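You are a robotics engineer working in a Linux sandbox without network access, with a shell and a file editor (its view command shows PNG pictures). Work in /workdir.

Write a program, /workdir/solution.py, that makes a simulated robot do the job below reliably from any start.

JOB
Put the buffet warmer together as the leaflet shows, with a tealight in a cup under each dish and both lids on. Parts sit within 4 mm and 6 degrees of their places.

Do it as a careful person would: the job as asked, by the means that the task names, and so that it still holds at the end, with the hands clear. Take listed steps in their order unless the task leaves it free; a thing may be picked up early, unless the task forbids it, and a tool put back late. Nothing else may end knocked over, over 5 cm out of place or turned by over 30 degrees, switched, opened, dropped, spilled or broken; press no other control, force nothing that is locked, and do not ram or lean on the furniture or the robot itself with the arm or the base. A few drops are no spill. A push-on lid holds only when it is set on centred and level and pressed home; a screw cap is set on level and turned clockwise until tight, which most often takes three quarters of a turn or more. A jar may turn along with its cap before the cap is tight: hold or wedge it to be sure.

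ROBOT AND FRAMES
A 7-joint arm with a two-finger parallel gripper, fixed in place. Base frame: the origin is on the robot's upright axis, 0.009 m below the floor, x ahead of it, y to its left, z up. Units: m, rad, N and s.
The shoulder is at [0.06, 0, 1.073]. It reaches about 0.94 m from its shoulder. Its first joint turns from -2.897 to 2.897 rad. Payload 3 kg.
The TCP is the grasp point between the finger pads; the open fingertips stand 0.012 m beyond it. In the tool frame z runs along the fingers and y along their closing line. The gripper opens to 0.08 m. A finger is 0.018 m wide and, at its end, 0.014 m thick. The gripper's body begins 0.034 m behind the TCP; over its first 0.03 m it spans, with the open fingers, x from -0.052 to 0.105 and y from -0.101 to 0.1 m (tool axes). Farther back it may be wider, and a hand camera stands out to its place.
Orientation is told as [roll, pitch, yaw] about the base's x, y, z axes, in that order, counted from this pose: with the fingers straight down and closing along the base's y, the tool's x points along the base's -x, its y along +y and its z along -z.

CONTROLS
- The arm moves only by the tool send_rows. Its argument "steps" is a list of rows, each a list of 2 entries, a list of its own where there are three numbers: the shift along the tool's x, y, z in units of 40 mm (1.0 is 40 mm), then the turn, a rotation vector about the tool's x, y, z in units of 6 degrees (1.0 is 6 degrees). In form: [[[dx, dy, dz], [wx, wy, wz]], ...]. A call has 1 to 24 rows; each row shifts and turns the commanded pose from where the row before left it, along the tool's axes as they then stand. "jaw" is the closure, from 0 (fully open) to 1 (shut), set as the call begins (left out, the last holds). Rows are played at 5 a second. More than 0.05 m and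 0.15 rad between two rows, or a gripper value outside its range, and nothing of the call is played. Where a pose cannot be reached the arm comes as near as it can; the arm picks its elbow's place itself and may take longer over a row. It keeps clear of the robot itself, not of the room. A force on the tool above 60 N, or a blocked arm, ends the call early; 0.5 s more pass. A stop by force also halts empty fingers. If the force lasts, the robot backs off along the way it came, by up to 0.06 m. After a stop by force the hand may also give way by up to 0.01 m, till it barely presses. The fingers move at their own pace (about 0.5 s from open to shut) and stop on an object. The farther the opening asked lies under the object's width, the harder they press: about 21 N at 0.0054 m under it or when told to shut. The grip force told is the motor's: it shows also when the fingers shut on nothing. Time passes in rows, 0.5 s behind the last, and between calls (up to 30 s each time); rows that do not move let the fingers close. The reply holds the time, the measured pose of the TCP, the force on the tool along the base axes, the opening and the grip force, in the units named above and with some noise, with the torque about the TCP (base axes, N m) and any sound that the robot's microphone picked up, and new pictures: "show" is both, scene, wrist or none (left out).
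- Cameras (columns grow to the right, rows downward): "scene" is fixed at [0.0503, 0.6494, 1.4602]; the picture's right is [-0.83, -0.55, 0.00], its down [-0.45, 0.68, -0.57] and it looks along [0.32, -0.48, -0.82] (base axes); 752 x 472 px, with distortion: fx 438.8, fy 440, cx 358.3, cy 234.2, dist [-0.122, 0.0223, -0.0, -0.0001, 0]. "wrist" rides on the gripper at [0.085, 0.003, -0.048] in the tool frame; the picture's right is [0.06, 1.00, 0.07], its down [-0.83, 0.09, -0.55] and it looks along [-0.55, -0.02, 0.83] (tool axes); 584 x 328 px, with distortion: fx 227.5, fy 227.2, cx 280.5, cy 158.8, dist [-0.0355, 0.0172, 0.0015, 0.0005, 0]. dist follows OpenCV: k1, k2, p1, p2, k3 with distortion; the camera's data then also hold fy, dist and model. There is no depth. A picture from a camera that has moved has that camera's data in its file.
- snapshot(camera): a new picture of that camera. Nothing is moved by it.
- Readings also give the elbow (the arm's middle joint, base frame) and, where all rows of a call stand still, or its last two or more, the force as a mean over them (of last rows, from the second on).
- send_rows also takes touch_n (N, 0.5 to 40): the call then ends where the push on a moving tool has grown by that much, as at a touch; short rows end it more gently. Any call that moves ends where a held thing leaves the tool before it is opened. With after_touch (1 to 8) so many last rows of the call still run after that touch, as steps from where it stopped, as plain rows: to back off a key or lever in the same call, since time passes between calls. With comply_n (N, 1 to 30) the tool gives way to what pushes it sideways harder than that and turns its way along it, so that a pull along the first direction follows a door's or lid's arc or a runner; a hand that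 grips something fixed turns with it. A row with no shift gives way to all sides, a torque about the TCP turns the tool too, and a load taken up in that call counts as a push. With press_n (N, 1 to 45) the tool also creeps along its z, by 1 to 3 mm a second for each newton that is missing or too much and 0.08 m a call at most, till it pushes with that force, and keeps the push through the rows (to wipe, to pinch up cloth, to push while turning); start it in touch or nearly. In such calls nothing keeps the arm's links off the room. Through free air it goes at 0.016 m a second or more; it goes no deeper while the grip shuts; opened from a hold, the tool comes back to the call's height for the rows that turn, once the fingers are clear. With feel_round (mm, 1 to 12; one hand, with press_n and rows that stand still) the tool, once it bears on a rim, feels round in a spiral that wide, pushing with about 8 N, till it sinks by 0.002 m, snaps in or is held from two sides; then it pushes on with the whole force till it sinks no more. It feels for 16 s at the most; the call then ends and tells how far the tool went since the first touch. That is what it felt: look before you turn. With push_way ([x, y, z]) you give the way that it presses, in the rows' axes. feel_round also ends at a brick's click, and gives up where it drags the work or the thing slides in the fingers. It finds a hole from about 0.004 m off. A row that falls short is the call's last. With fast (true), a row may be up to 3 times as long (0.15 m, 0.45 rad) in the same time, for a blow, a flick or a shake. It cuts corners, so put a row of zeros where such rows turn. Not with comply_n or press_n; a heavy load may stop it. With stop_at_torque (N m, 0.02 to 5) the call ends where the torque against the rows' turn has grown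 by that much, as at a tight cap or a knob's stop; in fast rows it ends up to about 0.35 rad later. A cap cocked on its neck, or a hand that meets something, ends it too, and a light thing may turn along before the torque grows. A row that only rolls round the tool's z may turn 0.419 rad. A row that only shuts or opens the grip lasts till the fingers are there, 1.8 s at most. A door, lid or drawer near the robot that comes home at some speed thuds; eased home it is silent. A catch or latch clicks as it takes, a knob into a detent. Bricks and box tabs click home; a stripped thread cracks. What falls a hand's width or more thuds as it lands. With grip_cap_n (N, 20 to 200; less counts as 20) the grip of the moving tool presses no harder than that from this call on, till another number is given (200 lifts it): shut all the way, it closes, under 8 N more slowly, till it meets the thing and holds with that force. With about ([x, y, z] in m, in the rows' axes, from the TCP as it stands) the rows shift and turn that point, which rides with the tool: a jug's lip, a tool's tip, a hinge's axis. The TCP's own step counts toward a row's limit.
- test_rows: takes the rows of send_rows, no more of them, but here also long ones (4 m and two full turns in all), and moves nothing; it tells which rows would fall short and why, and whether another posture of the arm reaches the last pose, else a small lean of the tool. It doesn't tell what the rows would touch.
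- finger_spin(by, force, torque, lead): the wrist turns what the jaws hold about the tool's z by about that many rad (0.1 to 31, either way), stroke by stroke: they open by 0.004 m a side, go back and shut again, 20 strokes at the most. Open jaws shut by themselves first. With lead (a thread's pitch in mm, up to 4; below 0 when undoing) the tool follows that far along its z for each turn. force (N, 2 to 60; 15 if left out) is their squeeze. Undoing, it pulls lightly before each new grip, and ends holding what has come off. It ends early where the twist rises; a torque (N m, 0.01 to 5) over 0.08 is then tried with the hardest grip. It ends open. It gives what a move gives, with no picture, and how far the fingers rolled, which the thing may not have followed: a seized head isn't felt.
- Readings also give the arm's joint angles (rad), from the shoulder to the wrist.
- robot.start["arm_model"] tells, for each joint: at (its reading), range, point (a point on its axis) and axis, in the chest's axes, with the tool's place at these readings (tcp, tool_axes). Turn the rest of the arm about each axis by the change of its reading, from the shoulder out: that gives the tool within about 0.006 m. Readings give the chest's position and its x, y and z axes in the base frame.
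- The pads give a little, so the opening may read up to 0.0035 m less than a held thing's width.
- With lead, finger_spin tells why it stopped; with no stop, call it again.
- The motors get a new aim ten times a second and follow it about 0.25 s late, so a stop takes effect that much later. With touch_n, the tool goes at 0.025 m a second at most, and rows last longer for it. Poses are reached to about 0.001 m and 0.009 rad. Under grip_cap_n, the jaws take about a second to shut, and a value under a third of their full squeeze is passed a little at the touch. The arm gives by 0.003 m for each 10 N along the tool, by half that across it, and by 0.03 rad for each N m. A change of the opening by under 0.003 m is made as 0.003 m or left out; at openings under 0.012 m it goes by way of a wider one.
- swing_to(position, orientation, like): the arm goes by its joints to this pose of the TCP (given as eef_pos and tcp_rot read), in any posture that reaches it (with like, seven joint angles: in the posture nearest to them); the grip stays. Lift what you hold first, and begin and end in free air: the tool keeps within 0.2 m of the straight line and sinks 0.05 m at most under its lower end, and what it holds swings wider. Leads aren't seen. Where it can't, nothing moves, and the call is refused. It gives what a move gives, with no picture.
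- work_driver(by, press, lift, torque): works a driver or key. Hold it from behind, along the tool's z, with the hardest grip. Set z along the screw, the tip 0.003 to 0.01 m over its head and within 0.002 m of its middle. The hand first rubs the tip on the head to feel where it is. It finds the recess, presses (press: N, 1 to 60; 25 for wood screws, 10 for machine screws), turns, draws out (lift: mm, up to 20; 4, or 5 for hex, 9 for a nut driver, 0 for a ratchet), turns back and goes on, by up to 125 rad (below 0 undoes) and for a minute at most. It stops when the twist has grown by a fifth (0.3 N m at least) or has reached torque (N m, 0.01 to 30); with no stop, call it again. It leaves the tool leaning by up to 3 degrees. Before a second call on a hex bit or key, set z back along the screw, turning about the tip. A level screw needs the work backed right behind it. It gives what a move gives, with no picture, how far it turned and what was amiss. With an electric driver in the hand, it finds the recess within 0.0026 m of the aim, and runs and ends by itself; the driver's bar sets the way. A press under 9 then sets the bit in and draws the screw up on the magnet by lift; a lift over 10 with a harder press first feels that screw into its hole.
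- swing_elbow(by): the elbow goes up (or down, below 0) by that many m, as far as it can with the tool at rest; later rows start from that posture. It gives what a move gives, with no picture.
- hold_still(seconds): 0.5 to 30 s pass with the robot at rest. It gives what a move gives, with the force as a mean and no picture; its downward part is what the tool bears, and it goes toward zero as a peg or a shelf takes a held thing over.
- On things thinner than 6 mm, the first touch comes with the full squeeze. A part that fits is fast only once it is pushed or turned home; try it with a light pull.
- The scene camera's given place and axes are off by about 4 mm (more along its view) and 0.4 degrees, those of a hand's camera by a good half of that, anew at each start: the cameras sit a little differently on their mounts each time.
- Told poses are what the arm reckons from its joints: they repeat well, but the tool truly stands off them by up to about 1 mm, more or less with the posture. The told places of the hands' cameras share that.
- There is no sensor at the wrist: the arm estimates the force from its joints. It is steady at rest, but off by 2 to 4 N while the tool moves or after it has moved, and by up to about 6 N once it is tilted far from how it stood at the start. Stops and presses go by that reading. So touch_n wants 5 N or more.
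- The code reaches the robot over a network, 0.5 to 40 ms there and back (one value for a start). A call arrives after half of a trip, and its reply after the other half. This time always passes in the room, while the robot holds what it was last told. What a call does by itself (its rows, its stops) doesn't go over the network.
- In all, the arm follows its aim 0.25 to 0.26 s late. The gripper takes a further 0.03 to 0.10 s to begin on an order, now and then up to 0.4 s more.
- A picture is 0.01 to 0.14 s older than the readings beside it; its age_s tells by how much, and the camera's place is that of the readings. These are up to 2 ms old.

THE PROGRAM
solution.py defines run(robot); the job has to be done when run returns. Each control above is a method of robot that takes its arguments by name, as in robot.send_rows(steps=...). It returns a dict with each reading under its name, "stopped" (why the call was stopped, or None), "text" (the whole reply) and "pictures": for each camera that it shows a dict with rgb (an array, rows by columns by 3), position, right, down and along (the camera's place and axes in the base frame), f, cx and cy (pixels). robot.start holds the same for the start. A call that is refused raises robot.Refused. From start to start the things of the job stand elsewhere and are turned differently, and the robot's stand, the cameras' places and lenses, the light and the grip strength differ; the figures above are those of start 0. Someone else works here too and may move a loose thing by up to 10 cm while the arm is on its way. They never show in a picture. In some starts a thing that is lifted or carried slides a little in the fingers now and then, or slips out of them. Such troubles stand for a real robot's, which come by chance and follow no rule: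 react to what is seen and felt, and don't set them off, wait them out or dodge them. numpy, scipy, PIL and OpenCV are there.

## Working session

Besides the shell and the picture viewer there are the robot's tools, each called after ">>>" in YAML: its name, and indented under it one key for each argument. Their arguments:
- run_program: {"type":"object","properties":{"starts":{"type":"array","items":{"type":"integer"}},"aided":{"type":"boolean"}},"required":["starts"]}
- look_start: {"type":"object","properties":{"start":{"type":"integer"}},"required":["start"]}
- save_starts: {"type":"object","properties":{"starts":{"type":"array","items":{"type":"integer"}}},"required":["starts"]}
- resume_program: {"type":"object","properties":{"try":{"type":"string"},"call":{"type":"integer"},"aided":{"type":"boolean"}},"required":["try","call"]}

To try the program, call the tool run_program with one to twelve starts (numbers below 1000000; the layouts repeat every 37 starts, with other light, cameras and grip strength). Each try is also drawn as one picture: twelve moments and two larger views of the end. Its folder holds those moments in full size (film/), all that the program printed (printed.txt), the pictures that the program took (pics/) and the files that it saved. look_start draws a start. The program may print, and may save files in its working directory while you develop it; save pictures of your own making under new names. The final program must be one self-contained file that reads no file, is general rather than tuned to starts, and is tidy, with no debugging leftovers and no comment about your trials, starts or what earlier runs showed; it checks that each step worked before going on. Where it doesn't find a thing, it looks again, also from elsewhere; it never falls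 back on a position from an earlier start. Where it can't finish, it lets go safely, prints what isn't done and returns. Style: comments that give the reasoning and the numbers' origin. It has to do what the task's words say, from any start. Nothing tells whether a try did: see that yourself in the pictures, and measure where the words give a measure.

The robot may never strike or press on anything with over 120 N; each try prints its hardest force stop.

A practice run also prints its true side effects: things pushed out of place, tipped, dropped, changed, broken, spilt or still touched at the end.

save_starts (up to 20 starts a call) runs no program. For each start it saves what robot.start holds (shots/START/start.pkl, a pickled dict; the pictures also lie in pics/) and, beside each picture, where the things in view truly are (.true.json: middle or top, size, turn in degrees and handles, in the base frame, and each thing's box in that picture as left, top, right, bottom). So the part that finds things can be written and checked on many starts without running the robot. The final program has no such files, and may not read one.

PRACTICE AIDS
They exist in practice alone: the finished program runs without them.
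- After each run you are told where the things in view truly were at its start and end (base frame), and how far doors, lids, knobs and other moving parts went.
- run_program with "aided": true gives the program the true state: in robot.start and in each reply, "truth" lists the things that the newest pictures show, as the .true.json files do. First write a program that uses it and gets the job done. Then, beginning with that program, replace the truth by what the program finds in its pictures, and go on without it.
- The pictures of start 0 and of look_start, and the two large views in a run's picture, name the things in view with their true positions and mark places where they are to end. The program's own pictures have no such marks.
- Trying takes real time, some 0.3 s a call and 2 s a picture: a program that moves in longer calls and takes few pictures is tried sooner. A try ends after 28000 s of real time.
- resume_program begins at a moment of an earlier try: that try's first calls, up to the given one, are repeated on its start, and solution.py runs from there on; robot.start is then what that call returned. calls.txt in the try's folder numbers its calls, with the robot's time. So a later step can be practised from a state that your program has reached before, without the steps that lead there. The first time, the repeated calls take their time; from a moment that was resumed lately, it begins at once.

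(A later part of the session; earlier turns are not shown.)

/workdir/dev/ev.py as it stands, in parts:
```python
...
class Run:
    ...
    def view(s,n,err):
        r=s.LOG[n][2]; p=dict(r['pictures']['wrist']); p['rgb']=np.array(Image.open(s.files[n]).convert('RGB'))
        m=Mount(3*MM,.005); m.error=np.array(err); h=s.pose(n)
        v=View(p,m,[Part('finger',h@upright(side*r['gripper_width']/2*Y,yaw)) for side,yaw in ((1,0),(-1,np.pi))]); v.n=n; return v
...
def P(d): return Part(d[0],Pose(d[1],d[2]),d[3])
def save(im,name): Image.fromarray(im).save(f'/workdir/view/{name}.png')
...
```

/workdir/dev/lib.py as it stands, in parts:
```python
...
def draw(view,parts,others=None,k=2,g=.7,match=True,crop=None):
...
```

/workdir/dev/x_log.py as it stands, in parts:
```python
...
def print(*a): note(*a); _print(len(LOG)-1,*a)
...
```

```bash
cd /workdir/dev; cat src/60_scene.py src/70_job.py x_log.py
```

```text
# ------------------------------------------------------------ keeping track

# Large parts come first, since they hide small ones and rule out look-alikes.
KIT = {"base": 1, "frame": 1, "panel": 2, "dish": 2, "lid": 2, "tealight": 2, "cup": 2}
USUAL_TABLE = 0.74      # where the search for the table's height begins
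SEEN, GONE = 0.55, 0.42     # a part that is there shows 0.7 to 0.95 of its edges, clutter up to 0.45

# Doubts for `fit`, in a part's own axes: one that is free, one that lies level, and one that can
# only have slid a little. The panels can lean 2.4 degrees, which shifts the frame by 4.5 mm.
FREE = np.repeat([4 * MM, 0.1], 3)
LEVEL = np.array([0.01, 0.01, 0.01, 0.001, 0.001, 0.05])
SLID = np.array([1.5 * MM, 1.5 * MM, 0.05 * MM, 2e-4, 2e-4, 0.01])
SWAYED = np.array([5 * MM, 1.5 * MM, 0.05 * MM, 2e-4, 2e-4, 0.01])
LEANING = np.array([1 * MM, 0.5 * MM, 0.05 * MM, 0.05, 2e-4, 0.005])
IN_SEAT = {"base": SLID, "cup": SLID, "tealight": SLID, "panel": LEANING, "frame": SWAYED, "dish": SLID, "lid": SLID}


class Scene:
    """Knows where the parts are, and moves the camera about to find out."""

    def __init__(self, arm):
        self.arm = arm
        self.mount = Mount(3 * MM, 0.005)
        self.base = None
        self.loose = []
        self.placed = []        # the base, and what has been seen to sit in its seat
        self.table = USUAL_TABLE
        self.scale = 0.96

    @property
    def parts(self):
        return self.placed + self.loose

    def others(self, part):
        return [other for other in self.parts if other is not part]

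    def missing(self, name):
        return KIT[name] - sum(part.name == name for part in self.parts)

    def picture(self):
        self.arm.play([], 2, show="wrist")
        fingers = [Part("finger", self.arm.pose @ upright(side * self.arm.opening / 2 * Y, yaw))
                   for side, yaw in ((1, 0), (-1, np.pi))]
        return View(self.arm.reply["pictures"]["wrist"], self.mount, fingers)

    def travel(self, goal, held=None):
        """Go up, across and down. A load is carried low, so that it has not far to fall."""
        arm = self.arm
        load = arm.pose.inv() @ held.skin() if held else np.zeros((0, 3))
        height = Planner(arm, self.table, self.others(held)).travel_height(arm.pose, goal, load)
        # The empty hand also stays over anything that may have been moved: panels stand 0.12 m tall.
        height = max(height, 0 if held else self.table + 0.16)
        pace = dict(stride=0.025, twist=0.09) if held else {}
        for pose in (arm.pose, goal):
            arm.go(pose.at_height(max(height, pose.p[2])), **pace)
        if not held:
            arm.unwind()
        if goal.p[2] < height:
            arm.go(goal, touch_n=8)

    def look(self, target, yaw, height=0.19, back=0.5, lean=0.0, over=0.16):
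        """A picture from `height` above the target and `back` times that short of it.

        The wish gives way to the arm's reach, and the tool stays `over` the table.
        """
        out = bearing(target - self.arm.shoulder)
        hand = hand_pose(target, out + np.clip(wrap(yaw - out - 0.8) + 0.8, -1.6, 3.2), lean)
        eye = target + height * (Z - back * heading(self.arm.spin(hand)))
        hand = hand.shifted(eye - hand @ self.arm.camera)
        hand = hand.at_height(max(hand.p[2], self.table + over))
        for _ in range(20):
            if self.arm.strain(hand) < 0.5:
                break
            # The arm works best about 0.6 m from its axis.
            offset = (hand.p - self.arm.shoulder) * (1, 1, 0)
            hand = hand.shifted(0.015 * unit(offset) * np.sign(0.6 - norm(offset)))
        clear = Planner(self.arm, self.table, self.parts).travel_height(hand, hand)
        self.travel(hand.at_height(max(hand.p[2], clear)))
        return self.picture()

    def shift(self, part, motion):
        """Move a part together with all that it carries."""
        part.pose = motion @ part.pose
        for rider in self.placed:
            if rider.seat and rider.seat.carrier is part:
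                self.shift(rider, motion)

    def track(self, part, views, doubt=FREE):
        """Follow a part from where it is thought to be. Returns its support, None if it is hidden."""
        pose, share = locate(part, views, self.others(part), doubt)
        if share and share > SEEN:
            self.shift(part, pose @ part.pose.inv())
        return share

    def confirm(self, part, views, doubt=FREE):
        return (self.track(part, views, doubt) or 0) > SEEN

    def review(self, views, spot, least=GONE):
        """Follow all parts near a spot. Forget and return those whose place is plainly empty."""
        gone = []
        framed = any(part.name == "frame" for part in self.placed)
        for part in self.parts:
            # Once the frame is on, the base and the panels are mostly hidden, and held fast.
            if norm((part.pose.p - spot)[:2]) < (0.3 if part in self.placed else 0.15):
                share = self.track(part, views, IN_SEAT[part.name] if part in self.placed else FREE)
                if share is not None and share < least and not (framed and part.name in ("base", "panel")):
                    gone.append(part)
        for part in gone:
            self.forget(part)
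        return gone

    def forget(self, part):
        for group in (self.placed, self.loose):
            if part in group:
                group.remove(part)
        for rider in [rider for rider in self.placed if rider.seat and rider.seat.carrier is part]:
            self.forget(rider)

    def is_possible(self, part):
        """A part can be neither in the table nor in another part, but dishes and cups are hollow."""
        skin = part.skin()
        for other in self.others(part):
            if other.name == part.name and norm(other.middle() - part.middle()) < 12 * MM:
                return False
            if other.name not in ("dish", "cup") and other.blocks(skin, skin, -1.5 * MM).mean() > 0.15:
                return False
        return skin[:, 2].min() > self.table - 5 * MM

    def search(self, name, volume, turns, heights):
        """Add the missing parts of a kind that stand out in the volume and that its views bear out."""
        if not self.missing(name):
            return
        rated = []
        for score, part in volume.candidates(name, self.scale, turns, heights, 7):
            fit([part], volume.views, self.parts, FREE)
            share = support(part, volume.views, self.parts) or 0
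            # Search scores run like the support, but a good 0.1 lower.
            if share > SEEN and score + share > 1.05:
                rated.append((score + share, part))
        for _, part in sorted(rated, key=lambda entry: -entry[0]):
            if self.missing(name) and self.is_possible(part):
                self.add(part)

    def add(self, part):
        if part.name == "base":
            self.base, self.placed = part, [part]
        else:
            self.loose.append(part)

    def search_table(self, volume):
        """Search for parts that stand on the table or a board; small ones may lie on a board's edge."""
        for name in KIT:
            leans = (0,) if SHAPES[name].period else (0, 0.3)
            self.search(name, volume, stances(name, leans), (0, 0.003, 0.006, 0.009))

    def base_guesses(self):
        """Rough places of the base: first from the fixed camera, then from a sweep of the hand's."""
        def best_in(view, count):
            volume = Volume([view], upright(self.arm.shoulder).at_height(USUAL_TABLE), (1, 1), 5 * MM)
            # In one view, height and size cannot be told apart; only the place counts here.
            for score, part in volume.candidates("base", self.scale, stances("base", cell=5 * MM),
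                                                 (-0.04, -0.02, 0, 0.02, 0.04), count):
                ray = part.pose.p - view.pose.p
                if score > 0.45:
                    yield upright(view.pose.p + ray * (USUAL_TABLE - view.pose.p[2]) / ray[2], part.pose.yaw)

        yield from best_in(View(self.arm.robot.start["pictures"]["scene"], Mount(4 * MM, 0.007)), 1)
        for way in (0.7, 0, -0.7, -1.4, 1.4, 2.1):
            self.travel(hand_pose(self.arm.shoulder + 0.45 * heading(way), way))
            yield from best_in(self.picture(), 1)

    def overview(self, base, over=0.16):
        """Views of the base and of both its sides. Turning and leaning the hand shows how the camera sits."""
        out = bearing(base.p - self.arm.shoulder)
        out += wrap(base.yaw + np.pi / 2 - out, np.pi)
        middle = upright(base.p, out)
        # ahead of the base, to its left, the hand's yaw, the camera's height, the hand's lean
        stations = ((-0.08, 0.36, 0, 0.33, 0), (0, 0.35, -1.5, 0.33, 0), (0, 0, -1.5, 0.25, 0.25),
                    (-0.08, 0, 0, 0.33, 0), (0, 0, 0, 0.27, -0.35), (-0.08, -0.33, 0, 0.33, 0),
                    (0, -0.33, 1.5, 0.33, 0), (0, 0, 1.5, 0.25, 0.25), (-0.05, 0, 3.0, 0.27, 0))
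        return [self.look(middle @ (ahead, left, 0), out + yaw, height, 0.5 + 0.7 * lean, lean, over)
                for ahead, left, yaw, height, lean in stations]

    def survey(self):
        """Find the base, calibrate the camera on it and find the other parts beside it."""
        for guess in self.base_guesses():
            views = self.overview(guess)
            (_, base), = Volume(views, guess, (0.22, 0.16)).candidates(
                "base", self.scale, stances("base"), np.arange(-0.04, 0.04, 0.003), 1)
            fit([base], views, [], LEVEL, (9, 8, 7, 6, 5, 5, 4, 4, 3, 3, 2, 1.5), calibrate=True)
            if (support(base, views, []) or 0) > 0.65:
                self.add(base)
                self.table, self.scale = base.pose.p[2], base.scale
                self.search_table(Volume(views, upright(base.pose.p, base.pose.yaw), (0.7, 0.35)))
                large = [part for part in self.parts if part.shape.period]
                fit(large, views, self.parts, np.r_[LEVEL, np.tile(FREE, len(large) - 1)], calibrate=True)
                self.table, self.scale = base.pose.p[2], base.scale
                for part in self.parts:
                    part.scale = self.scale
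                return
            self.mount.error = np.zeros(6)
        raise Setback("the warmer's base is nowhere to be seen")

    def take_stock(self, spot):
        """After a surprise: look all round the spot, and then farther, for whatever has moved."""
        spot = np.r_[spot[:2], self.table]
        out = bearing(spot - self.arm.shoulder)
        views = [self.look(spot, out + yaw, 0.29, 0.45, over=0.23) for yaw in (-1.5, 0, 1.5, 3.0)]
        self.review(views, spot, SEEN)
        volume = Volume(views, upright(spot), (0.22, 0.22))
        self.search_table(volume)
        for name, leans in product(KIT, ((0,), (0.15, 0.3))):
            self.search(name, volume, stances(name, leans), np.arange(0, 0.135, 0.006))
        if any(map(self.missing, KIT)):
            base = self.base.pose
            views += self.overview(base, 0.23)
            self.search_table(Volume(views, upright(base.p, base.yaw), (0.7, 0.35)))



# ---------------------------------------------------------------- building

MOST_SETBACKS = 12

# How far a part may sit off its grip, along and about the tool's axes. Flat pads leave it free
# only in their own plane; the frame and a dish also sag in their pinch, and a knob may roll.
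IN_HAND = {name: np.array([2 * MM, 0.3 * MM, 2 * MM, 0.003, 0.04, 0.001]) for name in STEPS}
IN_HAND["frame"] = np.array([2 * MM, 0.3 * MM, 2 * MM, 0.04, 0.04, 0.001])
IN_HAND["dish"] = np.array([2 * MM, 0.5 * MM, 2 * MM, 0.06, 0.04, 0.001])
IN_HAND["lid"] = np.array([2 * MM, 0.5 * MM, 2 * MM, 0.02, 0.04, 0.04])
DISH_SAG = np.radians(2)

# Should a part catch on its seat's edge, it is aimed this much to each side in turn.
ASIDES = MM * np.array([(0, 0, 0), (0, 0, 0), (0, 1.5, 0), (0, -1.5, 0), (1.5, 0, 0), (-1.5, 0, 0)])


def offset(part, seat):
    return part.middle() - part.moved_to(seat.pose).middle()


def is_sunk(part, seat):
    """Is the part down in its seat, well within the 4 mm and 6 degrees asked, but for leaning panels?"""
    off = offset(part, seat)
    play = 9 * MM if part.name in ("panel", "frame") else 3.2 * MM
    askew = abs(wrap(part.pose.yaw - seat.pose.yaw, np.pi)) if part.shape.period else 0
    # A part that hangs on a rim or a tab stands at least 4 mm higher at one side.
    uneven = np.ptp(part.shape.skin[:, :2] @ part.pose.R[2, :2])
    return norm(off[:2]) < play and abs(off[2]) < 2.5 * MM and askew < 0.06 and uneven < 3 * MM


def leans(part):
    """A panel stands by itself up to 1.7 degrees; beyond, it rests on its channel and takes the frame along."""
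    if part.name == "panel":
        return part.pose.tilt > np.radians(1)
    return norm(offset(part, part.seat)[:2]) > 2.2 * MM


class Builder:
    """Takes the leaflet's steps in their order, and repeats one until it is seen to have worked."""

    def __init__(self, robot):
        self.arm = Arm(robot)
        self.scene = Scene(self.arm)
        self.tried = []         # grips that have failed in this step
        self.spot = None        # where the work is, and so where to look after a setback
        self.held = None        # the part in the fingers,
        self.hold = None        # its pose in the tool's frame
        self.origin = None      # and the pose that it was taken from

    def lacking(self):
        """The steps that are still open, each with its number of parts."""
        names = [part.name for part in self.scene.placed]
        return {name: step.count - names.count(name) for name, step in STEPS.items()
                if names.count(name) < step.count}

    def free_seats(self, name):
        step, placed = STEPS[name], self.scene.placed
        seats = [Seat(carrier, upright(np.array(place) * MM * carrier.scale, step.yaw))
                 for carrier in placed if carrier.name == step.carrier for place in step.places]
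        return [seat for seat in seats
                if not any(part.name == name and norm(offset(part, seat)) < 0.02 for part in placed)]

    def accept(self, part):
        """Count a loose part as placed if it sits in one of the free seats."""
        part.seat = next((seat for seat in self.free_seats(part.name) if is_sunk(part, seat)), None)
        if part.seat:
            self.scene.loose.remove(part)
            self.scene.placed.append(part)
            self.tried = []
        return bool(part.seat)

    def plan(self, name, parts, seats):
        best = None
        for part in parts:
            planner = Planner(self.arm, self.scene.table, self.scene.others(part))
            best = planner.best(part, seats, self.tried, best.cost if best else np.inf) or best
        if not best:
            raise Setback(f"no {name} is in sight and within reach")
        return best

    def examine(self, part, yaw, last=False):
        """Measure a part and its neighbours from close by: along `yaw`, first or `last`, and from the side."""
        arm, scene = self.arm, self.scene
        self.spot = part.middle()
        aside = yaw - np.copysign(1.4, yaw - bearing(self.spot - arm.shoulder) - 0.8)
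        scene.travel(arm.pose.at_height(max(arm.pose.p[2], scene.table + 0.17)))
        arm.grip(FULL_OPENING)
        views = [scene.look(self.spot, way) for way in ((aside, yaw) if last else (yaw, aside))]
        for gone in scene.review(views, self.spot):
            self.spot = gone.middle()
            raise Setback(f"a {gone.name} is not where it should be")
        if not scene.confirm(part, views):
            raise Setback(f"the {part.name} cannot be made out")

    def grasp(self, plan):
        arm, scene = self.arm, self.scene
        part, grip = plan.part, plan.grip
        arm.grip(grip.opening)
        # The last look is taken with the fingertips 25 mm over the part.
        rise = part.skin()[:, 2].max() - (part.pose @ grip.hand).p[2] + 37 * MM
        scene.travel((part.pose @ grip.hand).shifted(rise * Z))
        share = scene.track(part, [scene.picture()], SLID)
        if share is not None and share < GONE:
            raise Setback(f"the {part.name} has been moved")
        hand = part.pose @ grip.hand
        self.tried.append(hand)
        up = unit(Z - hand.R[:, 1] * hand.R[2, 1])
        near = hand.shifted((rise - 20 * MM) * up)
        arm.go(near, touch_n=8)
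        arm.settle(near, near.p)
        arm.move(hand, stride=0.003, touch_n=6)
        if norm(arm.pose.p - hand.p) > 4 * MM:
            raise Setback(f"the hand met something on its way to the {part.name}")
        # A tealight is wax in thin foil; the rest is steel.
        arm.grip(0, 6, grip_cap_n=25 if part.name == "tealight" else 60)
        if not 0.6 * grip.width < arm.opening < grip.width + 4 * MM:
            arm.grip(grip.opening)
            raise Setback(f"the fingers missed the {part.name}")
        # The pads centre the part and turn it square to themselves; other errors stay.
        error = hand.inv() @ arm.pose
        self.hold = (grip.hand @ Pose(error.p * (1, 0, 1), turn(rotvec(error.R) * Y))).inv()
        self.held, self.origin, arm.loaded = part, arm.pose @ self.hold, True

    def see_hold(self):
        """Measure how the held part sits in the fingers. Returns the view."""
        arm, scene, part = self.arm, self.scene, self.held
        view = scene.picture()
        arm.check_hold()
        part.pose = arm.pose @ self.hold
        depth = part.skin()[:, 2].max() - (arm.pose @ tip_points(0))[:, 2].min()
        pose, share = locate(part, [view], scene.others(part), IN_HAND[part.name], arm.pose,
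                             np.arange(3 * MM, depth, 1.5 * MM))
        self.share=share
        if share and share > SEEN:
            part.pose, self.hold = pose, arm.pose.inv() @ pose
        return view

    def lift(self):
        self.arm.go(self.arm.pose.shifted(25 * MM * Z), stride=0.006)

    def pick_up(self, plan):
        self.grasp(plan)
        self.lift()
        if plan.part.name == "dish":
            self.hold = self.hold.turned(np.copysign(DISH_SAG, self.hold.p[1]) * X, np.zeros(3))
        self.see_hold()
        if norm(self.hold.inv().p - plan.grip.hand.p) > 7 * MM:
            raise Setback(f"the {plan.part.name} has slid too far to be carried")

    def carry(self, goal):
        """Take the held part to 25 mm over where it would begin to sink into a seat at the goal."""
        part = self.held
        part.pose = self.arm.pose @ self.hold
        hand = goal.shifted((STEPS[part.name].entry * part.scale + 25) * MM * Z) @ self.hold.inv()
        if norm((goal.p - part.pose.p)[:2]) < 12 * MM:
            self.arm.go(hand, stride=0.006)
        else:
            self.scene.travel(hand, part)

    def sight_in(self, seat):
        """See the held part and what it goes onto in one picture, so that the camera's errors cancel."""
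        view, carrier = self.see_hold(), seat.carrier
        # A dish goes wherever the frame sways.
        for part in (carrier.seat.carrier, carrier) if carrier.name == "dish" else (carrier,):
            share = self.scene.track(part, [view], IN_SEAT[part.name])
            if share is not None and share < GONE:
                self.spot = part.middle()
                raise Setback(f"the {part.name} is not where it was")

    def aim(self, seat):
        return seat.pose @ release(self.held, self.hold.inv(), self.arm.opening)

    def lower(self, goal):
        """Lower the held part gently toward the goal, until it is there or touches something."""
        arm, part = self.arm, self.held
        depth = (STEPS[part.name].entry * part.scale + 4) * MM
        over = goal.shifted(depth * Z)
        arm.move(over @ self.hold.inv(), touch_n=8)
        arm.settle(over @ self.hold.inv(), over.p)
        arm.check_hold()
        # Half a millimetre too deep presses with under 2 N. A stop comes 0.25 s late, so slowly.
        down = goal.p - (arm.pose @ self.hold).p - 0.5 * MM * Z
        if arm.move(arm.pose.shifted(down), stride=max(1.5 * MM, depth / 22), touch_n=6):
            arm.move(arm.pose.shifted(MM * Z))
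        arm.check_hold()

    def is_down(self, goal):
        """A part that has caught on an edge is 4 mm and more too high."""
        return (self.arm.pose @ self.hold).p[2] - goal.p[2] < 3.2 * MM

    def let_go(self):
        """Open just enough to be clear of the part, and rise slowly until the fingers are past it."""
        arm = self.arm
        self.held.pose = arm.pose @ self.hold
        self.held, arm.loaded = None, False
        arm.grip(arm.opening + 10 * MM, 4)
        arm.move(arm.pose.shifted(0.04 * Z), stride=0.01)

    def set_down(self, seat):
        part = self.held
        for aside in ASIDES:
            self.carry(self.aim(seat))
            self.sight_in(seat)
            self.lower(self.aim(seat) @ Pose(aside))
            # The far end of the frame can pry the fingers apart before a touch is felt.
            if part.name == "frame" and self.is_down(self.aim(seat)):
                self.sight_in(seat)
            if self.is_down(self.aim(seat)):
                self.let_go()
                part.pose = seat.pose
                return
            self.lift()
        raise Setback(f"the {part.name} does not go into its seat")

    def put_back(self):
        for aside in ASIDES[1:]:
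            self.carry(self.origin)
            self.lower(self.origin @ Pose(aside))
            if self.is_down(self.origin):
                break
        self.let_go()

    def add_one(self, name):
        arm, scene = self.arm, self.scene
        loose = [part for part in scene.loose if part.name == name]
        part, grip, *_ = self.plan(name, loose, self.free_seats(name))
        self.examine(part, arm.spin(part.pose @ grip.hand), last=True)
        if self.accept(part):
            return
        plan = self.plan(name, [part], self.free_seats(name))
        self.pick_up(plan)
        self.set_down(plan.seat)
        self.examine(part, arm.spin(arm.pose))
        if not self.accept(part):
            raise Setback(f"the {name} does not sit right")

    def straighten(self):
        """Stand leaning panels upright: each by itself, or both by the frame once that is on."""
        arm, placed = self.arm, self.scene.placed
        top = [part for part in placed if part.name == "frame"] or [part for part in placed if part.name == "panel"]
        for part in filter(leans, top * 2):
            plan = self.plan(part.name, [part], [])
            self.examine(part, arm.spin(part.pose @ plan.grip.hand), last=True)
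            if leans(part):
                self.grasp(plan)
                goal = part.seat.pose
                goal = goal.turned(np.pi * round((part.pose.yaw - goal.yaw) / np.pi) * Z).at_height(self.origin.p[2])
                arm.settle(goal @ self.hold.inv(), (goal @ self.hold.inv()).p)
                self.let_go()
                self.examine(part, arm.spin(arm.pose))

    def withdraw(self):
        """Put back what is held, and rise clear of everything."""
        arm = self.arm
        try:
            if self.held:
                arm.check_hold()
                self.put_back()
        except Setback:
            self.held.pose = arm.pose @ self.hold
            self.spot = self.held.middle()
            if arm.opening > 0.8 * MM:
                arm.move(arm.pose.at_height(self.scene.table + 14 * MM), stride=0.003, touch_n=6)
                self.let_go()
            self.held, arm.loaded = None, False
        arm.move(arm.pose.at_height(max(arm.pose.p[2], self.scene.table + 0.23)), stride=0.015)
        arm.grip(FULL_OPENING)

    def build(self):
        for _ in range(MOST_SETBACKS):
            try:
                if self.spot is None:
                    self.scene.survey()
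                    self.spot = self.scene.base.middle()
                else:
                    self.withdraw()
                    self.scene.take_stock(self.spot)
                self.straighten()
                while self.lacking():
                    self.add_one(next(iter(self.lacking())))
                    self.straighten()
                return
            except (Setback, self.arm.robot.Refused) as why:
                print(f"Setback: {why}.")
        raise Setback("there were too many setbacks")


def run(robot):
    builder = Builder(robot)
    try:
        builder.build()
        print("The buffet warmer is complete.")
    except (Setback, robot.Refused) as why:
        left = ", ".join(f"{count} x {name}" for name, count in builder.lacking().items())
        print(f"Stopped, because {why}. Not done: {left or 'setting the top straight'}.")
    builder.withdraw()

# ---- dev logging
import sys,pickle,time,traceback
np.set_printoptions(suppress=True,linewidth=200,precision=4)
NAMES={'warmer base':'base','top frame':'frame','side panel':'panel','burner cup':'cup','tealight':'tealight','small steel dish':'dish','small steel lid':'lid'}
LOG=[]; EV=[]; TXT=[]
def note(*a): TXT.append('%3d '%(len(LOG)-1)+' '.join(str(x) for x in a))
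def strip(r): return {**r,'pictures':{k:{a:b for a,b in p.items() if a!='rgb'} for k,p in r.get('pictures',{}).items()}}
def mm(v): return (np.asarray(v)*1000).round(1).tolist()
def dump(p): return (p.name,p.pose.p,p.pose.R,p.scale)
def vs_truth(p):
    T=[t for t in (LOG[-1][2].get('truth') or []) if NAMES.get(t['name'])==p.name]
    if not T: return ''
    t=min(T,key=lambda t:norm(t['centre']-p.middle())); return 'err %s tilt %.1f/%d'%(mm(p.middle()-t['centre']),np.degrees(p.pose.tilt),t['tilt'])
class Spy:
    def __init__(s,r): s.r=r; s.start=r.start; s.Refused=r.Refused; LOG.append(('start',{},strip(r.start)))
    def __getattr__(s,n):
        def f(**k):
            r=getattr(s.r,n)(**k); LOG.append((n,k,strip(r)))
            if r['stopped'] or n!='send_rows': note('  ',n,(r['stopped'] or '')[:70],r['eef_pos'],r['contact_force'],r['gripper_width'])
            return r
        return f
def wrap_method(cls,name):
    def deco(f):
        old=getattr(cls,name); setattr(cls,name,lambda s,*a,**k:f(old,s,*a,**k))
    return deco
@wrap_method(Scene,'picture')
def _(old,s):
    v=old(s); v.n=len(LOG)-1; return v
@wrap_method(Scene,'track')
def _(old,s,p,V,*a,**k):
    b=dump(p); sh=old(s,p,V,*a,**k); EV.append(('track',[v.n for v in V],b,dump(p),[dump(q) for q in s.others(p)],s.mount.error,a,sh))
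    if sh is not None and (sys._getframe(2).f_code.co_name!='review' or sh<.65 or norm(p.pose.p-b[1])>.002): note('track',p.name,len(V),'%.2f'%sh,mm(p.pose.p-b[1]),vs_truth(p))
    return sh
@wrap_method(Scene,'survey')
def _(old,s):
    old(s); note('survey',mm(s.mount.error),'scale %.4f table %.4f'%(s.scale,s.table),[n for n in KIT if s.missing(n)])
@wrap_method(Scene,'take_stock')
def _(old,s,*a):
    note('STOCK'); EV.append(('stock',len(LOG),a,[dump(q) for q in s.placed],[dump(q) for q in s.loose],s.mount.error)); old(s,*a); note('stock: missing',[n for n in KIT if s.missing(n)])
@wrap_method(Builder,'grasp')
def _(old,s,plan,*a):
    h=plan.part.pose@plan.grip.hand
    note('PICK',plan.part.name,'cost %.2f'%plan.cost,mm(plan.grip.hand.p),'lean',np.degrees(split_turn(plan.grip.hand.R)[1]).round(),'q',s.arm.posture(h)[0].round(2)); r=old(s,plan,*a); note('  held',s.arm.opening,s.arm.reply['grasp_force'],s.arm.joints); return r
@wrap_method(Builder,'see_hold')
def _(old,s,*a):
    p=s.held; b=s.hold; r=old(s,*a); d=s.hold@b.inv(); EV.append(('hand',[len(LOG)-1],dump(p.moved_to(s.arm.pose@b)),dump(p),[dump(q) for q in s.scene.others(p)],s.scene.mount.error))
    note('  in hand',p.name,s.share and round(s.share,2),mm(d.p),np.degrees(rotvec(d.R)).round(1),'foot',mm(s.hold.p-b.p),s.arm.opening,vs_truth(p),'before',vs_truth(p.moved_to(s.arm.pose@b))); return r
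@wrap_method(Builder,'accept')
def _(old,s,p):
    for seat in s.free_seats(p.name):
        seat=seat.pose
        if norm(seat.p-p.pose.p)<.03: note('  seat',p.name,mm(seat.R.T@(p.middle()-p.moved_to(seat).middle())),'tilt %.1f yaw %.1f'%(np.degrees(p.pose.tilt),np.degrees(wrap(p.pose.yaw-seat.yaw,np.pi))))
    return old(s,p)
@wrap_method(Builder,'is_down')
def _(old,s,g):
    r=old(s,g); note('  down',r,mm((s.arm.pose@s.hold).p-g.p),s.arm.force); return r
_run=run; _print=print
def print(*a): note(*a); _print(len(LOG)-1,*a)
def judge(spy):
    T=spy.send_rows(steps=[STILL],show='both').get('truth')
    if not T: return
    B=[t for l in LOG for t in l[2].get('truth') or [] if t['name']=='warmer base'][-1]
    b=upright([*B['centre'][:2],B['foot_top_z'][0]],np.radians(B['yaw'])); sc=[t['size'][0]/.28 for l in LOG for t in l[2].get('truth') or [] if t['name']=='top frame'][0]
    out=[]
    for nm,x in (('cup',57),('tealight',57),('panel',122),('frame',0),('dish',57),('lid',57)):
        for l in LOG[::-1]:
            ts=[t for t in l[2].get('truth') or [] if NAMES.get(t['name'])==nm]
            if len(ts)>=KIT[nm]: break
        ds=[((b.inv()@t['centre'])*1000,t['tilt']) for t in ts]
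        out.append(nm[0]+' '+' '.join('%.0f,%.0f,z%.0f'%(d[0]-np.sign(d[0])*x*sc,d[1],d[2]/sc)+('t%d'%tl if tl else '') for d,tl in ds))
    print('|'.join(out))
def run(robot):
    t=time.process_time(); spy=Spy(robot)
    try: _run(spy); judge(spy)
    except Exception: _print(traceback.format_exc()[-700:])
    note('cpu',time.process_time()-t); pickle.dump((LOG,EV),open('log.pkl','wb')); open('notes.txt','w').write('\n'.join(TXT)+'\n')
```

```bash
cd /workdir; cat dev/ev.py dev/hist.py dev/sub.py dev/lib.py; ls runs/012_start4 | head; head -60 runs/012_start4/notes.txt | cut -c1-220
```

```text
from lib import *
from PIL import Image
class Run:
    def __init__(s,run):
        s.dir=f'/workdir/runs/{run}'; s.LOG,s.EV=pickle.load(open(s.dir+'/log.pkl','rb'))
        s.files=dict(zip([n for n,l in enumerate(s.LOG) if 'wrist' in l[2]['pictures']],sorted(glob.glob(s.dir+'/pics/*_wrist.png'),key=lambda f:int(os.path.basename(f).split('_')[0]))))
    def pose(s,n):
        r=s.LOG[n][2]; return Pose(r['eef_pos'],Rotation.from_euler('xyz',r['tcp_rot']).as_matrix()@DOWN)
    def view(s,n,err):
        r=s.LOG[n][2]; p=dict(r['pictures']['wrist']); p['rgb']=np.array(Image.open(s.files[n]).convert('RGB'))
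        m=Mount(3*MM,.005); m.error=np.array(err); h=s.pose(n)
        v=View(p,m,[Part('finger',h@upright(side*r['gripper_width']/2*Y,yaw)) for side,yaw in ((1,0),(-1,np.pi))]); v.n=n; return v
    def event(s,kind,n,name=None):
        return [e for e in s.EV if e[0]==kind and e[1][-1]==n and (name is None or e[2][0]==name)][0]
    def truth(s,n,p):
        T=[t for t in (s.LOG[n][2].get('truth') or []) if NAMES.get(t['name'])==p.name]
        return min(T,key=lambda t:norm(t['centre']-p.middle())) if T else None
def P(d): return Part(d[0],Pose(d[1],d[2]),d[3])
def save(im,name): Image.fromarray(im).save(f'/workdir/view/{name}.png')
if __name__=='__main__':
    ims=[]
    for a in sys.argv[1:]:
        run,kind,n,*nm=a.split(':'); R=Run(run); e=R.event(kind,int(n),*nm); p=P(e[3]); O=[P(d) for d in e[4]]
        for m in e[1]: ims.append(draw(R.view(m,e[5]),[p],O,k=1.5))
    if len(ims)%2: ims.append(ims[0]*0)
    save(np.vstack([np.hstack(ims[i:i+2]) for i in range(0,len(ims),2)]),'ev')
import sys,pickle,numpy as np
from lib import *
run=sys.argv[1]; a,b=int(sys.argv[2]),int(sys.argv[3])
LOG,EV=pickle.load(open(f'/workdir/runs/{run}/log.pkl','rb'))
base0=None; last=None
for n,(nm,k,r) in enumerate(LOG):
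    T=r.get('truth') or []
    B=[t for t in T if t['name']=='warmer base']
    if B and base0 is None: base0=B[0]; print(base0)
    if not a<=n<=b or not T: continue
    yaw=np.radians(base0['turn'] if 'turn' in base0 else base0['yaw']); R=S.turn(yaw*S.Z)
    out=[]
    for t in T:
        d=R.T@(np.array(t['centre'])-base0['centre'])*1000
        if abs(d[0])<150 and abs(d[1])<75 and t['name'] in sys.argv[4].split(','): out.append('%s %s t%d'%(t['name'].split()[-1],d.round(1).tolist(),t['tilt']))
    s=' | '.join(sorted(out))
    if s!=last: print(n,(R.T@(np.array(r['eef_pos'])-base0['centre'])*1000).round(1),r['gripper_width'],s)
    last=s
def sub(f,*pairs):
    s=open(f).read()
    for a,b in zip(pairs[::2],pairs[1::2]):
        assert s.count(a)==1,(f,a,s.count(a))
        s=s.replace(a,b)
    open(f,'w').write(s)
def span(f,a,b,new):
    s=open(f).read(); i=s.index(a); j=s.index(b,i+1) if b else len(s)
    open(f,'w').write(s[:i]+new+s[j:])
import glob,types,sys,os
S=types.ModuleType('S'); sys.modules['S']=S
D=os.path.dirname(os.path.abspath(__file__))
for f in sorted(glob.glob(D+'/src/*.py')): exec(compile(open(f).read(),f,'exec'),S.__dict__)
from S import *
from vis import tile,gam,rect,tool
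import pickle,json
def draw(view,parts,others=None,k=2,g=.7,match=True,crop=None):
    im=cv2.resize(gam(view.rgb,g),None,fx=k,fy=k,interpolation=cv2.INTER_CUBIC)
    P=[]
    for s in sight(parts,[view],parts if others is None else others):
        px=view.project(s.points()); s.match(2.5); P.append(px)
        for p,m,u in zip(px,s.miss,s.sure):
            col=(0,255,0) if abs(m)<.4 and u>.3 else (255,255,0) if abs(m)<.9 and u>.3 else (255,0,0) if u>.3 else (0,100,255)
            cv2.circle(im,tuple(np.round(((p+.5)*k-.5)*16).astype(int)),14,col,-1,cv2.LINE_AA,4)
    if crop and P:
        c=(np.vstack(P).mean(0)*k).astype(int); x=np.clip(c[0]-crop[0]//2,0,im.shape[1]-crop[0]); y=np.clip(c[1]-crop[1]//2,0,im.shape[0]-crop[1]); im=im[y:y+crop[1],x:x+crop[0]]
    return im
NAMES={'warmer base':'base','top frame':'frame','side panel':'panel','burner cup':'cup','tealight':'tealight','small steel dish':'dish','small steel lid':'lid'}
def truth_parts(T):
    sc=[t['size'][0]/.28 for t in T if t['name']=='top frame'][0]
    return [Part(NAMES[t['name']],upright([*t['centre'][:2],t['foot_top_z'][0]],np.radians(t['yaw'])),sc) for t in T if t['name'] in NAMES]
def truth_of(s):
    T=json.load(open(f'{D}/../shots/{s}/pics/000_scene.true.json'))['things']
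    for t in json.load(open(f'{D}/../shots/{s}/pics/000_wrist.true.json'))['things']:
        if not any(t['centre']==u['centre'] for u in T): T.append(t)
    return T
np.set_printoptions(suppress=True,linewidth=200,precision=4)
def tilted(T,P):
    B=[t for t in T if t['name']=='slotted board']
    for t,p in zip([t for t in T if t['name'] in NAMES],P):
        if t['tilt']>8 and p.name in('cup','tealight'):
            c=np.mean([q.pose.p for q in P if q.name=='panel'],0); b=[q for q in P if q.name=='base'][0]
            d=b.pose.R[:,0]*np.sign((p.pose.p-c)@b.pose.R[:,0]); R=turn(np.cross(Z,d)*np.radians(t['tilt']))
            p.pose=Pose(t['centre']-R@Z*t['size'][2]/2,R)
    return P
calls.txt
film
film.png
log.pkl
notes.txt
pics
printed.txt
solution.py
 18 survey [1.2, 3.8, -1.3, -2.6, -1.7, 0.1] scale 0.9778 table 0.7410 ['panel']
 23 track cup 2 0.85 [0.0, -0.1, 0.1] err [-0.3, 0.7, 0.8] tilt 0.2/0
 23 PICK cup cost 0.00 [0.0, 0.0, 14.4] lean [0. 0. 0.] q [0.53 0.67 0.   1.97 0.   0.49 0.04]
 27 track cup 1 0.89 [-0.3, 0.5, -0.0] err [-0.6, 1.2, 0.7] tilt 0.2/0
 33   held 0.0453 40.0 [ 0.672  0.681 -0.134  1.965  0.168  0.501 -0.07 ]
 35   in hand cup 0.92 [0.0, 0.2, 0.0] [-0.   0.3 -0. ] foot [0.1, 0.2, 0.0] 0.0453 err [-1.0, 0.9, 0.1] tilt 0.2/0 before err [-0.8, 0.8, 0.1] tilt 0.3/0
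 39   in hand cup 0.99 [-0.5, 0.1, 0.2] [-0.  -0.2 -0. ] foot [-0.6, 0.1, 0.2] 0.0453 err [-0.9, 1.5, 0.3] tilt 0.4/0 before err [-1.2, 1.1, 0.4] tilt 0.2/0
 39 track base 1 0.93 [-0.3, 0.2, 0.1] err [-1.0, 0.6, -0.1] tilt 0.1/0
 46   down True [0.5, 0.1, -1.0] [ 0.7 -0.5 -0.5]
 55 track cup 2 0.85 [0.0, -0.0, 0.0] err [-1.0, 1.4, 0.7] tilt 0.6/0
 55   seat cup [-0.2, -0.4, 0.4] tilt 0.6 yaw 62.5
 61 track tealight 2 0.81 [-2.0, -0.7, 0.0] err [-1.5, 1.5, 0.5] tilt 5.4/0
 61 track cup 2 0.88 [0.1, 0.0, -0.1] err [-0.4, 1.1, 0.6] tilt 0.6/0
 61 PICK cup cost 0.69 [0.0, 0.0, 16.4] lean [ -0. -15.  -0.] q [ 0.33  1.24  0.    0.95  0.21  0.74 -0.7 ]
 64    send_rows stopped in row 3: the force on the tool changed by as much as was aske [0.8259, 0.2797, 0.8123] [1.0, -0.3, 1.3] 0.061
 64 Setback: the hand fell short of its aim (stopped in row 3: the force on the tool changed by as much as was asked; the commanded pose now lies on the row's line, as far along as the tool got).
 66 STOCK
 92 stock: missing ['panel']
 97 track cup 2 0.91 [-0.1, -0.0, 0.1] err [-0.2, 1.0, 0.1] tilt 0.1/0
 97 PICK cup cost 0.69 [0.0, 0.0, 16.4] lean [ -0. -15.  -0.] q [ 0.33  1.25  0.    0.93  0.24  0.77 -0.83]
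100    send_rows stopped in row 3: the force on the tool changed by as much as was aske [0.8262, 0.2794, 0.8118] [0.5, 0.0, 0.4] 0.061
100 Setback: the hand fell short of its aim (stopped in row 3: the force on the tool changed by as much as was asked; the commanded pose now lies on the row's line, as far along as the tool got).
102 STOCK
128 stock: missing ['panel']
133 track cup 2 0.89 [0.1, 0.0, 0.0] err [-0.3, 0.9, 0.6] tilt 0.4/0
133 PICK cup cost 0.64 [0.0, 0.0, 15.8] lean [ -0. -10.   0.] q [ 0.33  1.32  0.    0.79  0.12  0.91 -0.71]
136    send_rows stopped in row 3: the force on the tool changed by as much as was aske [0.8251, 0.2799, 0.8114] [-0.6, 0.4, 2.6] 0.061
136 Setback: the hand fell short of its aim (stopped in row 3: the force on the tool changed by as much as was asked; the commanded pose now lies on the row's line, as far along as the tool got).
138 STOCK
164 stock: missing ['panel']
169 track cup 2 0.90 [0.1, 0.0, 0.1] err [-0.2, 1.1, 0.4] tilt 0.1/0
169 PICK cup cost 0.68 [0.0, 0.0, 16.4] lean [ -0. -15.  -0.] q [ 0.33  1.23  0.    0.97  0.21  0.73 -0.72]
172    send_rows stopped in row 3: the force on the tool changed by as much as was aske [0.8259, 0.279, 0.8132] [-0.3, -1.6, 1.8] 0.061
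172 Setback: the hand fell short of its aim (stopped in row 3: the force on the tool changed by as much as was asked; the commanded pose now lies on the row's line, as far along as the tool got).
174 STOCK
200 stock: missing ['panel']
205 track cup 2 0.90 [0.0, 0.0, -0.1] err [-0.3, 1.1, 0.3] tilt 0.1/0
205 PICK cup cost 0.64 [0.0, 0.0, 15.8] lean [  0. -10.   0.] q [ 0.33  1.32  0.    0.79  0.14  0.91 -0.76]
208    send_rows stopped in row 3: the force on the tool changed by as much as was aske [0.8254, 0.2797, 0.8105] [0.1, -0.6, 2.3] 0.061
208 Setback: the hand fell short of its aim (stopped in row 3: the force on the tool changed by as much as was asked; the commanded pose now lies on the row's line, as far along as the tool got).
210 STOCK
218 track tealight 4 0.84 [1.9, 0.2, 1.0] err [-0.7, 1.6, 0.9] tilt 3.0/0
236 stock: missing ['panel']
241 track cup 2 0.89 [0.0, -0.0, 0.1] err [-0.0, 0.8, 1.0] tilt 1.1/0
241 PICK cup cost 0.64 [0.0, 0.0, 15.8] lean [ -0. -10.   0.] q [ 0.34  1.3   0.    0.81  0.1   0.88 -0.66]
244    send_rows stopped in row 3: the force on the tool changed by as much as was aske [0.8267, 0.2793, 0.8125] [-0.6, -1.0, 0.4] 0.061
244 Setback: the hand fell short of its aim (stopped in row 3: the force on the tool changed by as much as was asked; the commanded pose now lies on the row's line, as far along as the tool got).
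246 STOCK
272 stock: missing ['panel']
277 track cup 2 0.86 [-0.0, 0.1, -0.3] err [-0.3, 0.6, 0.9] tilt 0.4/0
277 PICK cup cost 0.66 [0.0, 0.0, 15.8] lean [ -0. -10.   0.] q [ 0.33  1.32  0.    0.78  0.12  0.91 -0.71]
280    send_rows stopped in row 3: the force on the tool changed by as much as was aske [0.8251, 0.2794, 0.8108] [0.1, -0.3, 3.1] 0.061
280 Setback: the hand fell short of its aim (stopped in row 3: the force on the tool changed by as much as was asked; the commanded pose now lies on the row's line, as far along as the tool got).
282 STOCK
290 track tealight 4 0.86 [2.0, 0.4, 0.6] err [-0.7, 1.6, 0.9] tilt 2.9/0
308 stock: missing ['panel']
313 track cup 2 0.90 [-0.0, -0.0, 0.0] err [-0.2, 1.0, 0.0] tilt 0.7/0
313 PICK cup cost 0.61 [0.0, 0.0, 15.8] lean [ -0. -10.   0.] q [ 0.33  1.31  0.    0.8   0.12  0.89 -0.69]
316    send_rows stopped in row 3: the force on the tool changed by as much as was aske [0.8257, 0.2793, 0.8117] [0.5, -0.3, -1.0] 0.061
316 Setback: the hand fell short of its aim (stopped in row 3: the force on the tool changed by as much as was asked; the commanded pose now lies on the row's line, as far along as the tool got).
```

```bash
cd /workdir; for s in 2 4 5 8 10 16 17 19; do echo == $s; grep -E "survey|stock:|Setback" runs/012_start$s/notes.txt | cut -c1-110 | head -7; done; python3 - <<'E'
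import json
for s in (4,8,19):
    for t in json.load(open(f'/workdir/shots/{s}/pics/000_scene.true.json'))['things']:
        if t['name'] in('side panel','slotted board'): print(s,t)
E
```

```text
== 2
 18 survey [-0.1, 1.2, 2.4, 3.0, -2.8, -0.3] scale 0.9875 table 0.7472 ['lid']
373 Setback: no lid is in sight and within reach.
403 stock: missing ['lid']
409 Setback: a lid is not where it should be.
419 stock: missing []
== 4
 18 survey [1.2, 3.8, -1.3, -2.6, -1.7, 0.1] scale 0.9778 table 0.7410 ['panel']
 64 Setback: the hand fell short of its aim (stopped in row 3: the force on the tool changed by as much as was
 92 stock: missing ['panel']
100 Setback: the hand fell short of its aim (stopped in row 3: the force on the tool changed by as much as was
128 stock: missing ['panel']
136 Setback: the hand fell short of its aim (stopped in row 3: the force on the tool changed by as much as was
164 stock: missing ['panel']
== 5
 18 survey [1.0, -1.4, -0.2, 1.7, 5.2, -5.1] scale 0.9432 table 0.7449 ['panel']
 33 Setback: the part slipped out of the fingers.
 61 stock: missing []
111 Setback: the part slipped out of the fingers.
121 stock: missing []
== 8
 18 survey [0.8, 1.2, 5.2, -0.5, 3.8, -3.7] scale 0.9264 table 0.7381 ['panel']
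232 Setback: no panel is in sight and within reach.
261 stock: missing ['panel']
261 Setback: no panel is in sight and within reach.
291 stock: missing ['panel']
291 Setback: no panel is in sight and within reach.
321 stock: missing ['panel']
== 10
 18 survey [-0.5, -1.4, 0.2, -0.5, -3.9, 3.2] scale 0.9279 table 0.7398 []
177 Setback: the panel has slid too far to be carried.
197 stock: missing []
== 16
 18 survey [-0.1, -2.2, 2.2, -4.0, 2.1, 0.9] scale 0.9641 table 0.7433 ['panel', 'tealight']
 36 Setback: the fingers missed the cup.
 46 stock: missing []
== 17
 18 survey [2.9, 1.5, 0.5, -1.6, 2.3, -2.0] scale 0.9359 table 0.7444 []
 36 Setback: the part slipped out of the fingers.
 46 stock: missing []
 98 Setback: the part slipped out of the fingers.
108 stock: missing []
435 Setback: a lid is not where it should be.
446 stock: missing []
== 19
 18 survey [0.7, 0.8, 0.0, -3.3, 2.4, 2.8] scale 0.9298 table 0.7391 ['panel']
143 Setback: the part slipped out of the fingers.
172 stock: missing ['panel']
212 Setback: no panel is in sight and within reach.
242 stock: missing ['panel']
242 Setback: no panel is in sight and within reach.
272 stock: missing ['panel']
4 {'name': 'side panel', 'centre': [0.711, 0.361, 0.801], 'size': [0.117, 0.003, 0.107], 'yaw': 129.0, 'tilt': 0, 'foot_top_z': [0.748, 0.855], 'box': [55, 361, 181, 405]}
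4 {'name': 'side panel', 'centre': [0.749, 0.392, 0.801], 'size': [0.117, 0.003, 0.107], 'yaw': 129.0, 'tilt': 0, 'foot_top_z': [0.748, 0.855], 'box': [37, 395, 168, 448]}
8 {'name': 'side panel', 'centre': [0.603, 0.409, 0.795], 'size': [0.111, 0.003, 0.101], 'yaw': 142.0, 'tilt': 0, 'foot_top_z': [0.745, 0.846], 'box': [89, 11, 177, 103]}
8 {'name': 'side panel', 'centre': [0.623, 0.457, 0.795], 'size': [0.111, 0.003, 0.101], 'yaw': 147.0, 'tilt': 0, 'foot_top_z': [0.745, 0.846], 'box': [65, 43, 159, 129]}
8 {'name': 'slotted board', 'centre': [0.568, 0.363, 0.749], 'size': [0.157, 0.232, 0.022], 'yaw': -34.0, 'tilt': 0, 'foot_top_z': [0.738, 0.76], 'box': [95, -30, 269, 139]}
19 {'name': 'side panel', 'centre': [0.744, 0.202, 0.796], 'size': [0.112, 0.003, 0.101], 'yaw': 132.0, 'tilt': 0, 'foot_top_z': [0.745, 0.847], 'box': [694, 285, 753, 352]}
19 {'name': 'side panel', 'centre': [0.765, 0.212, 0.796], 'size': [0.112, 0.003, 0.101], 'yaw': 131.0, 'tilt': 0, 'foot_top_z': [0.745, 0.847], 'box': [706, 284, 763, 352]}
```

```bash
cd /workdir/dev; cat > v1.py <<'E'
from ev import *
run=sys.argv[1]; R=Run(run)
e=[e for e in R.EV if e[0]=='track'][0]
O=[P(d) for d in e[4]]+[P(e[2])]
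ns=[int(a) for a in sys.argv[2:]] or sorted(R.files)[1:10]
ims=[draw(R.view(n,e[5]),[p for p in O if p.name=='panel'],O,k=1) for n in ns]
while len(ims)%3: ims.append(ims[0]*0)
save(np.vstack([np.hstack(ims[i:i+3]) for i in range(0,len(ims),3)]),'ev')
E
python3 v1.py 012_start4
```

```text
(no output)
```

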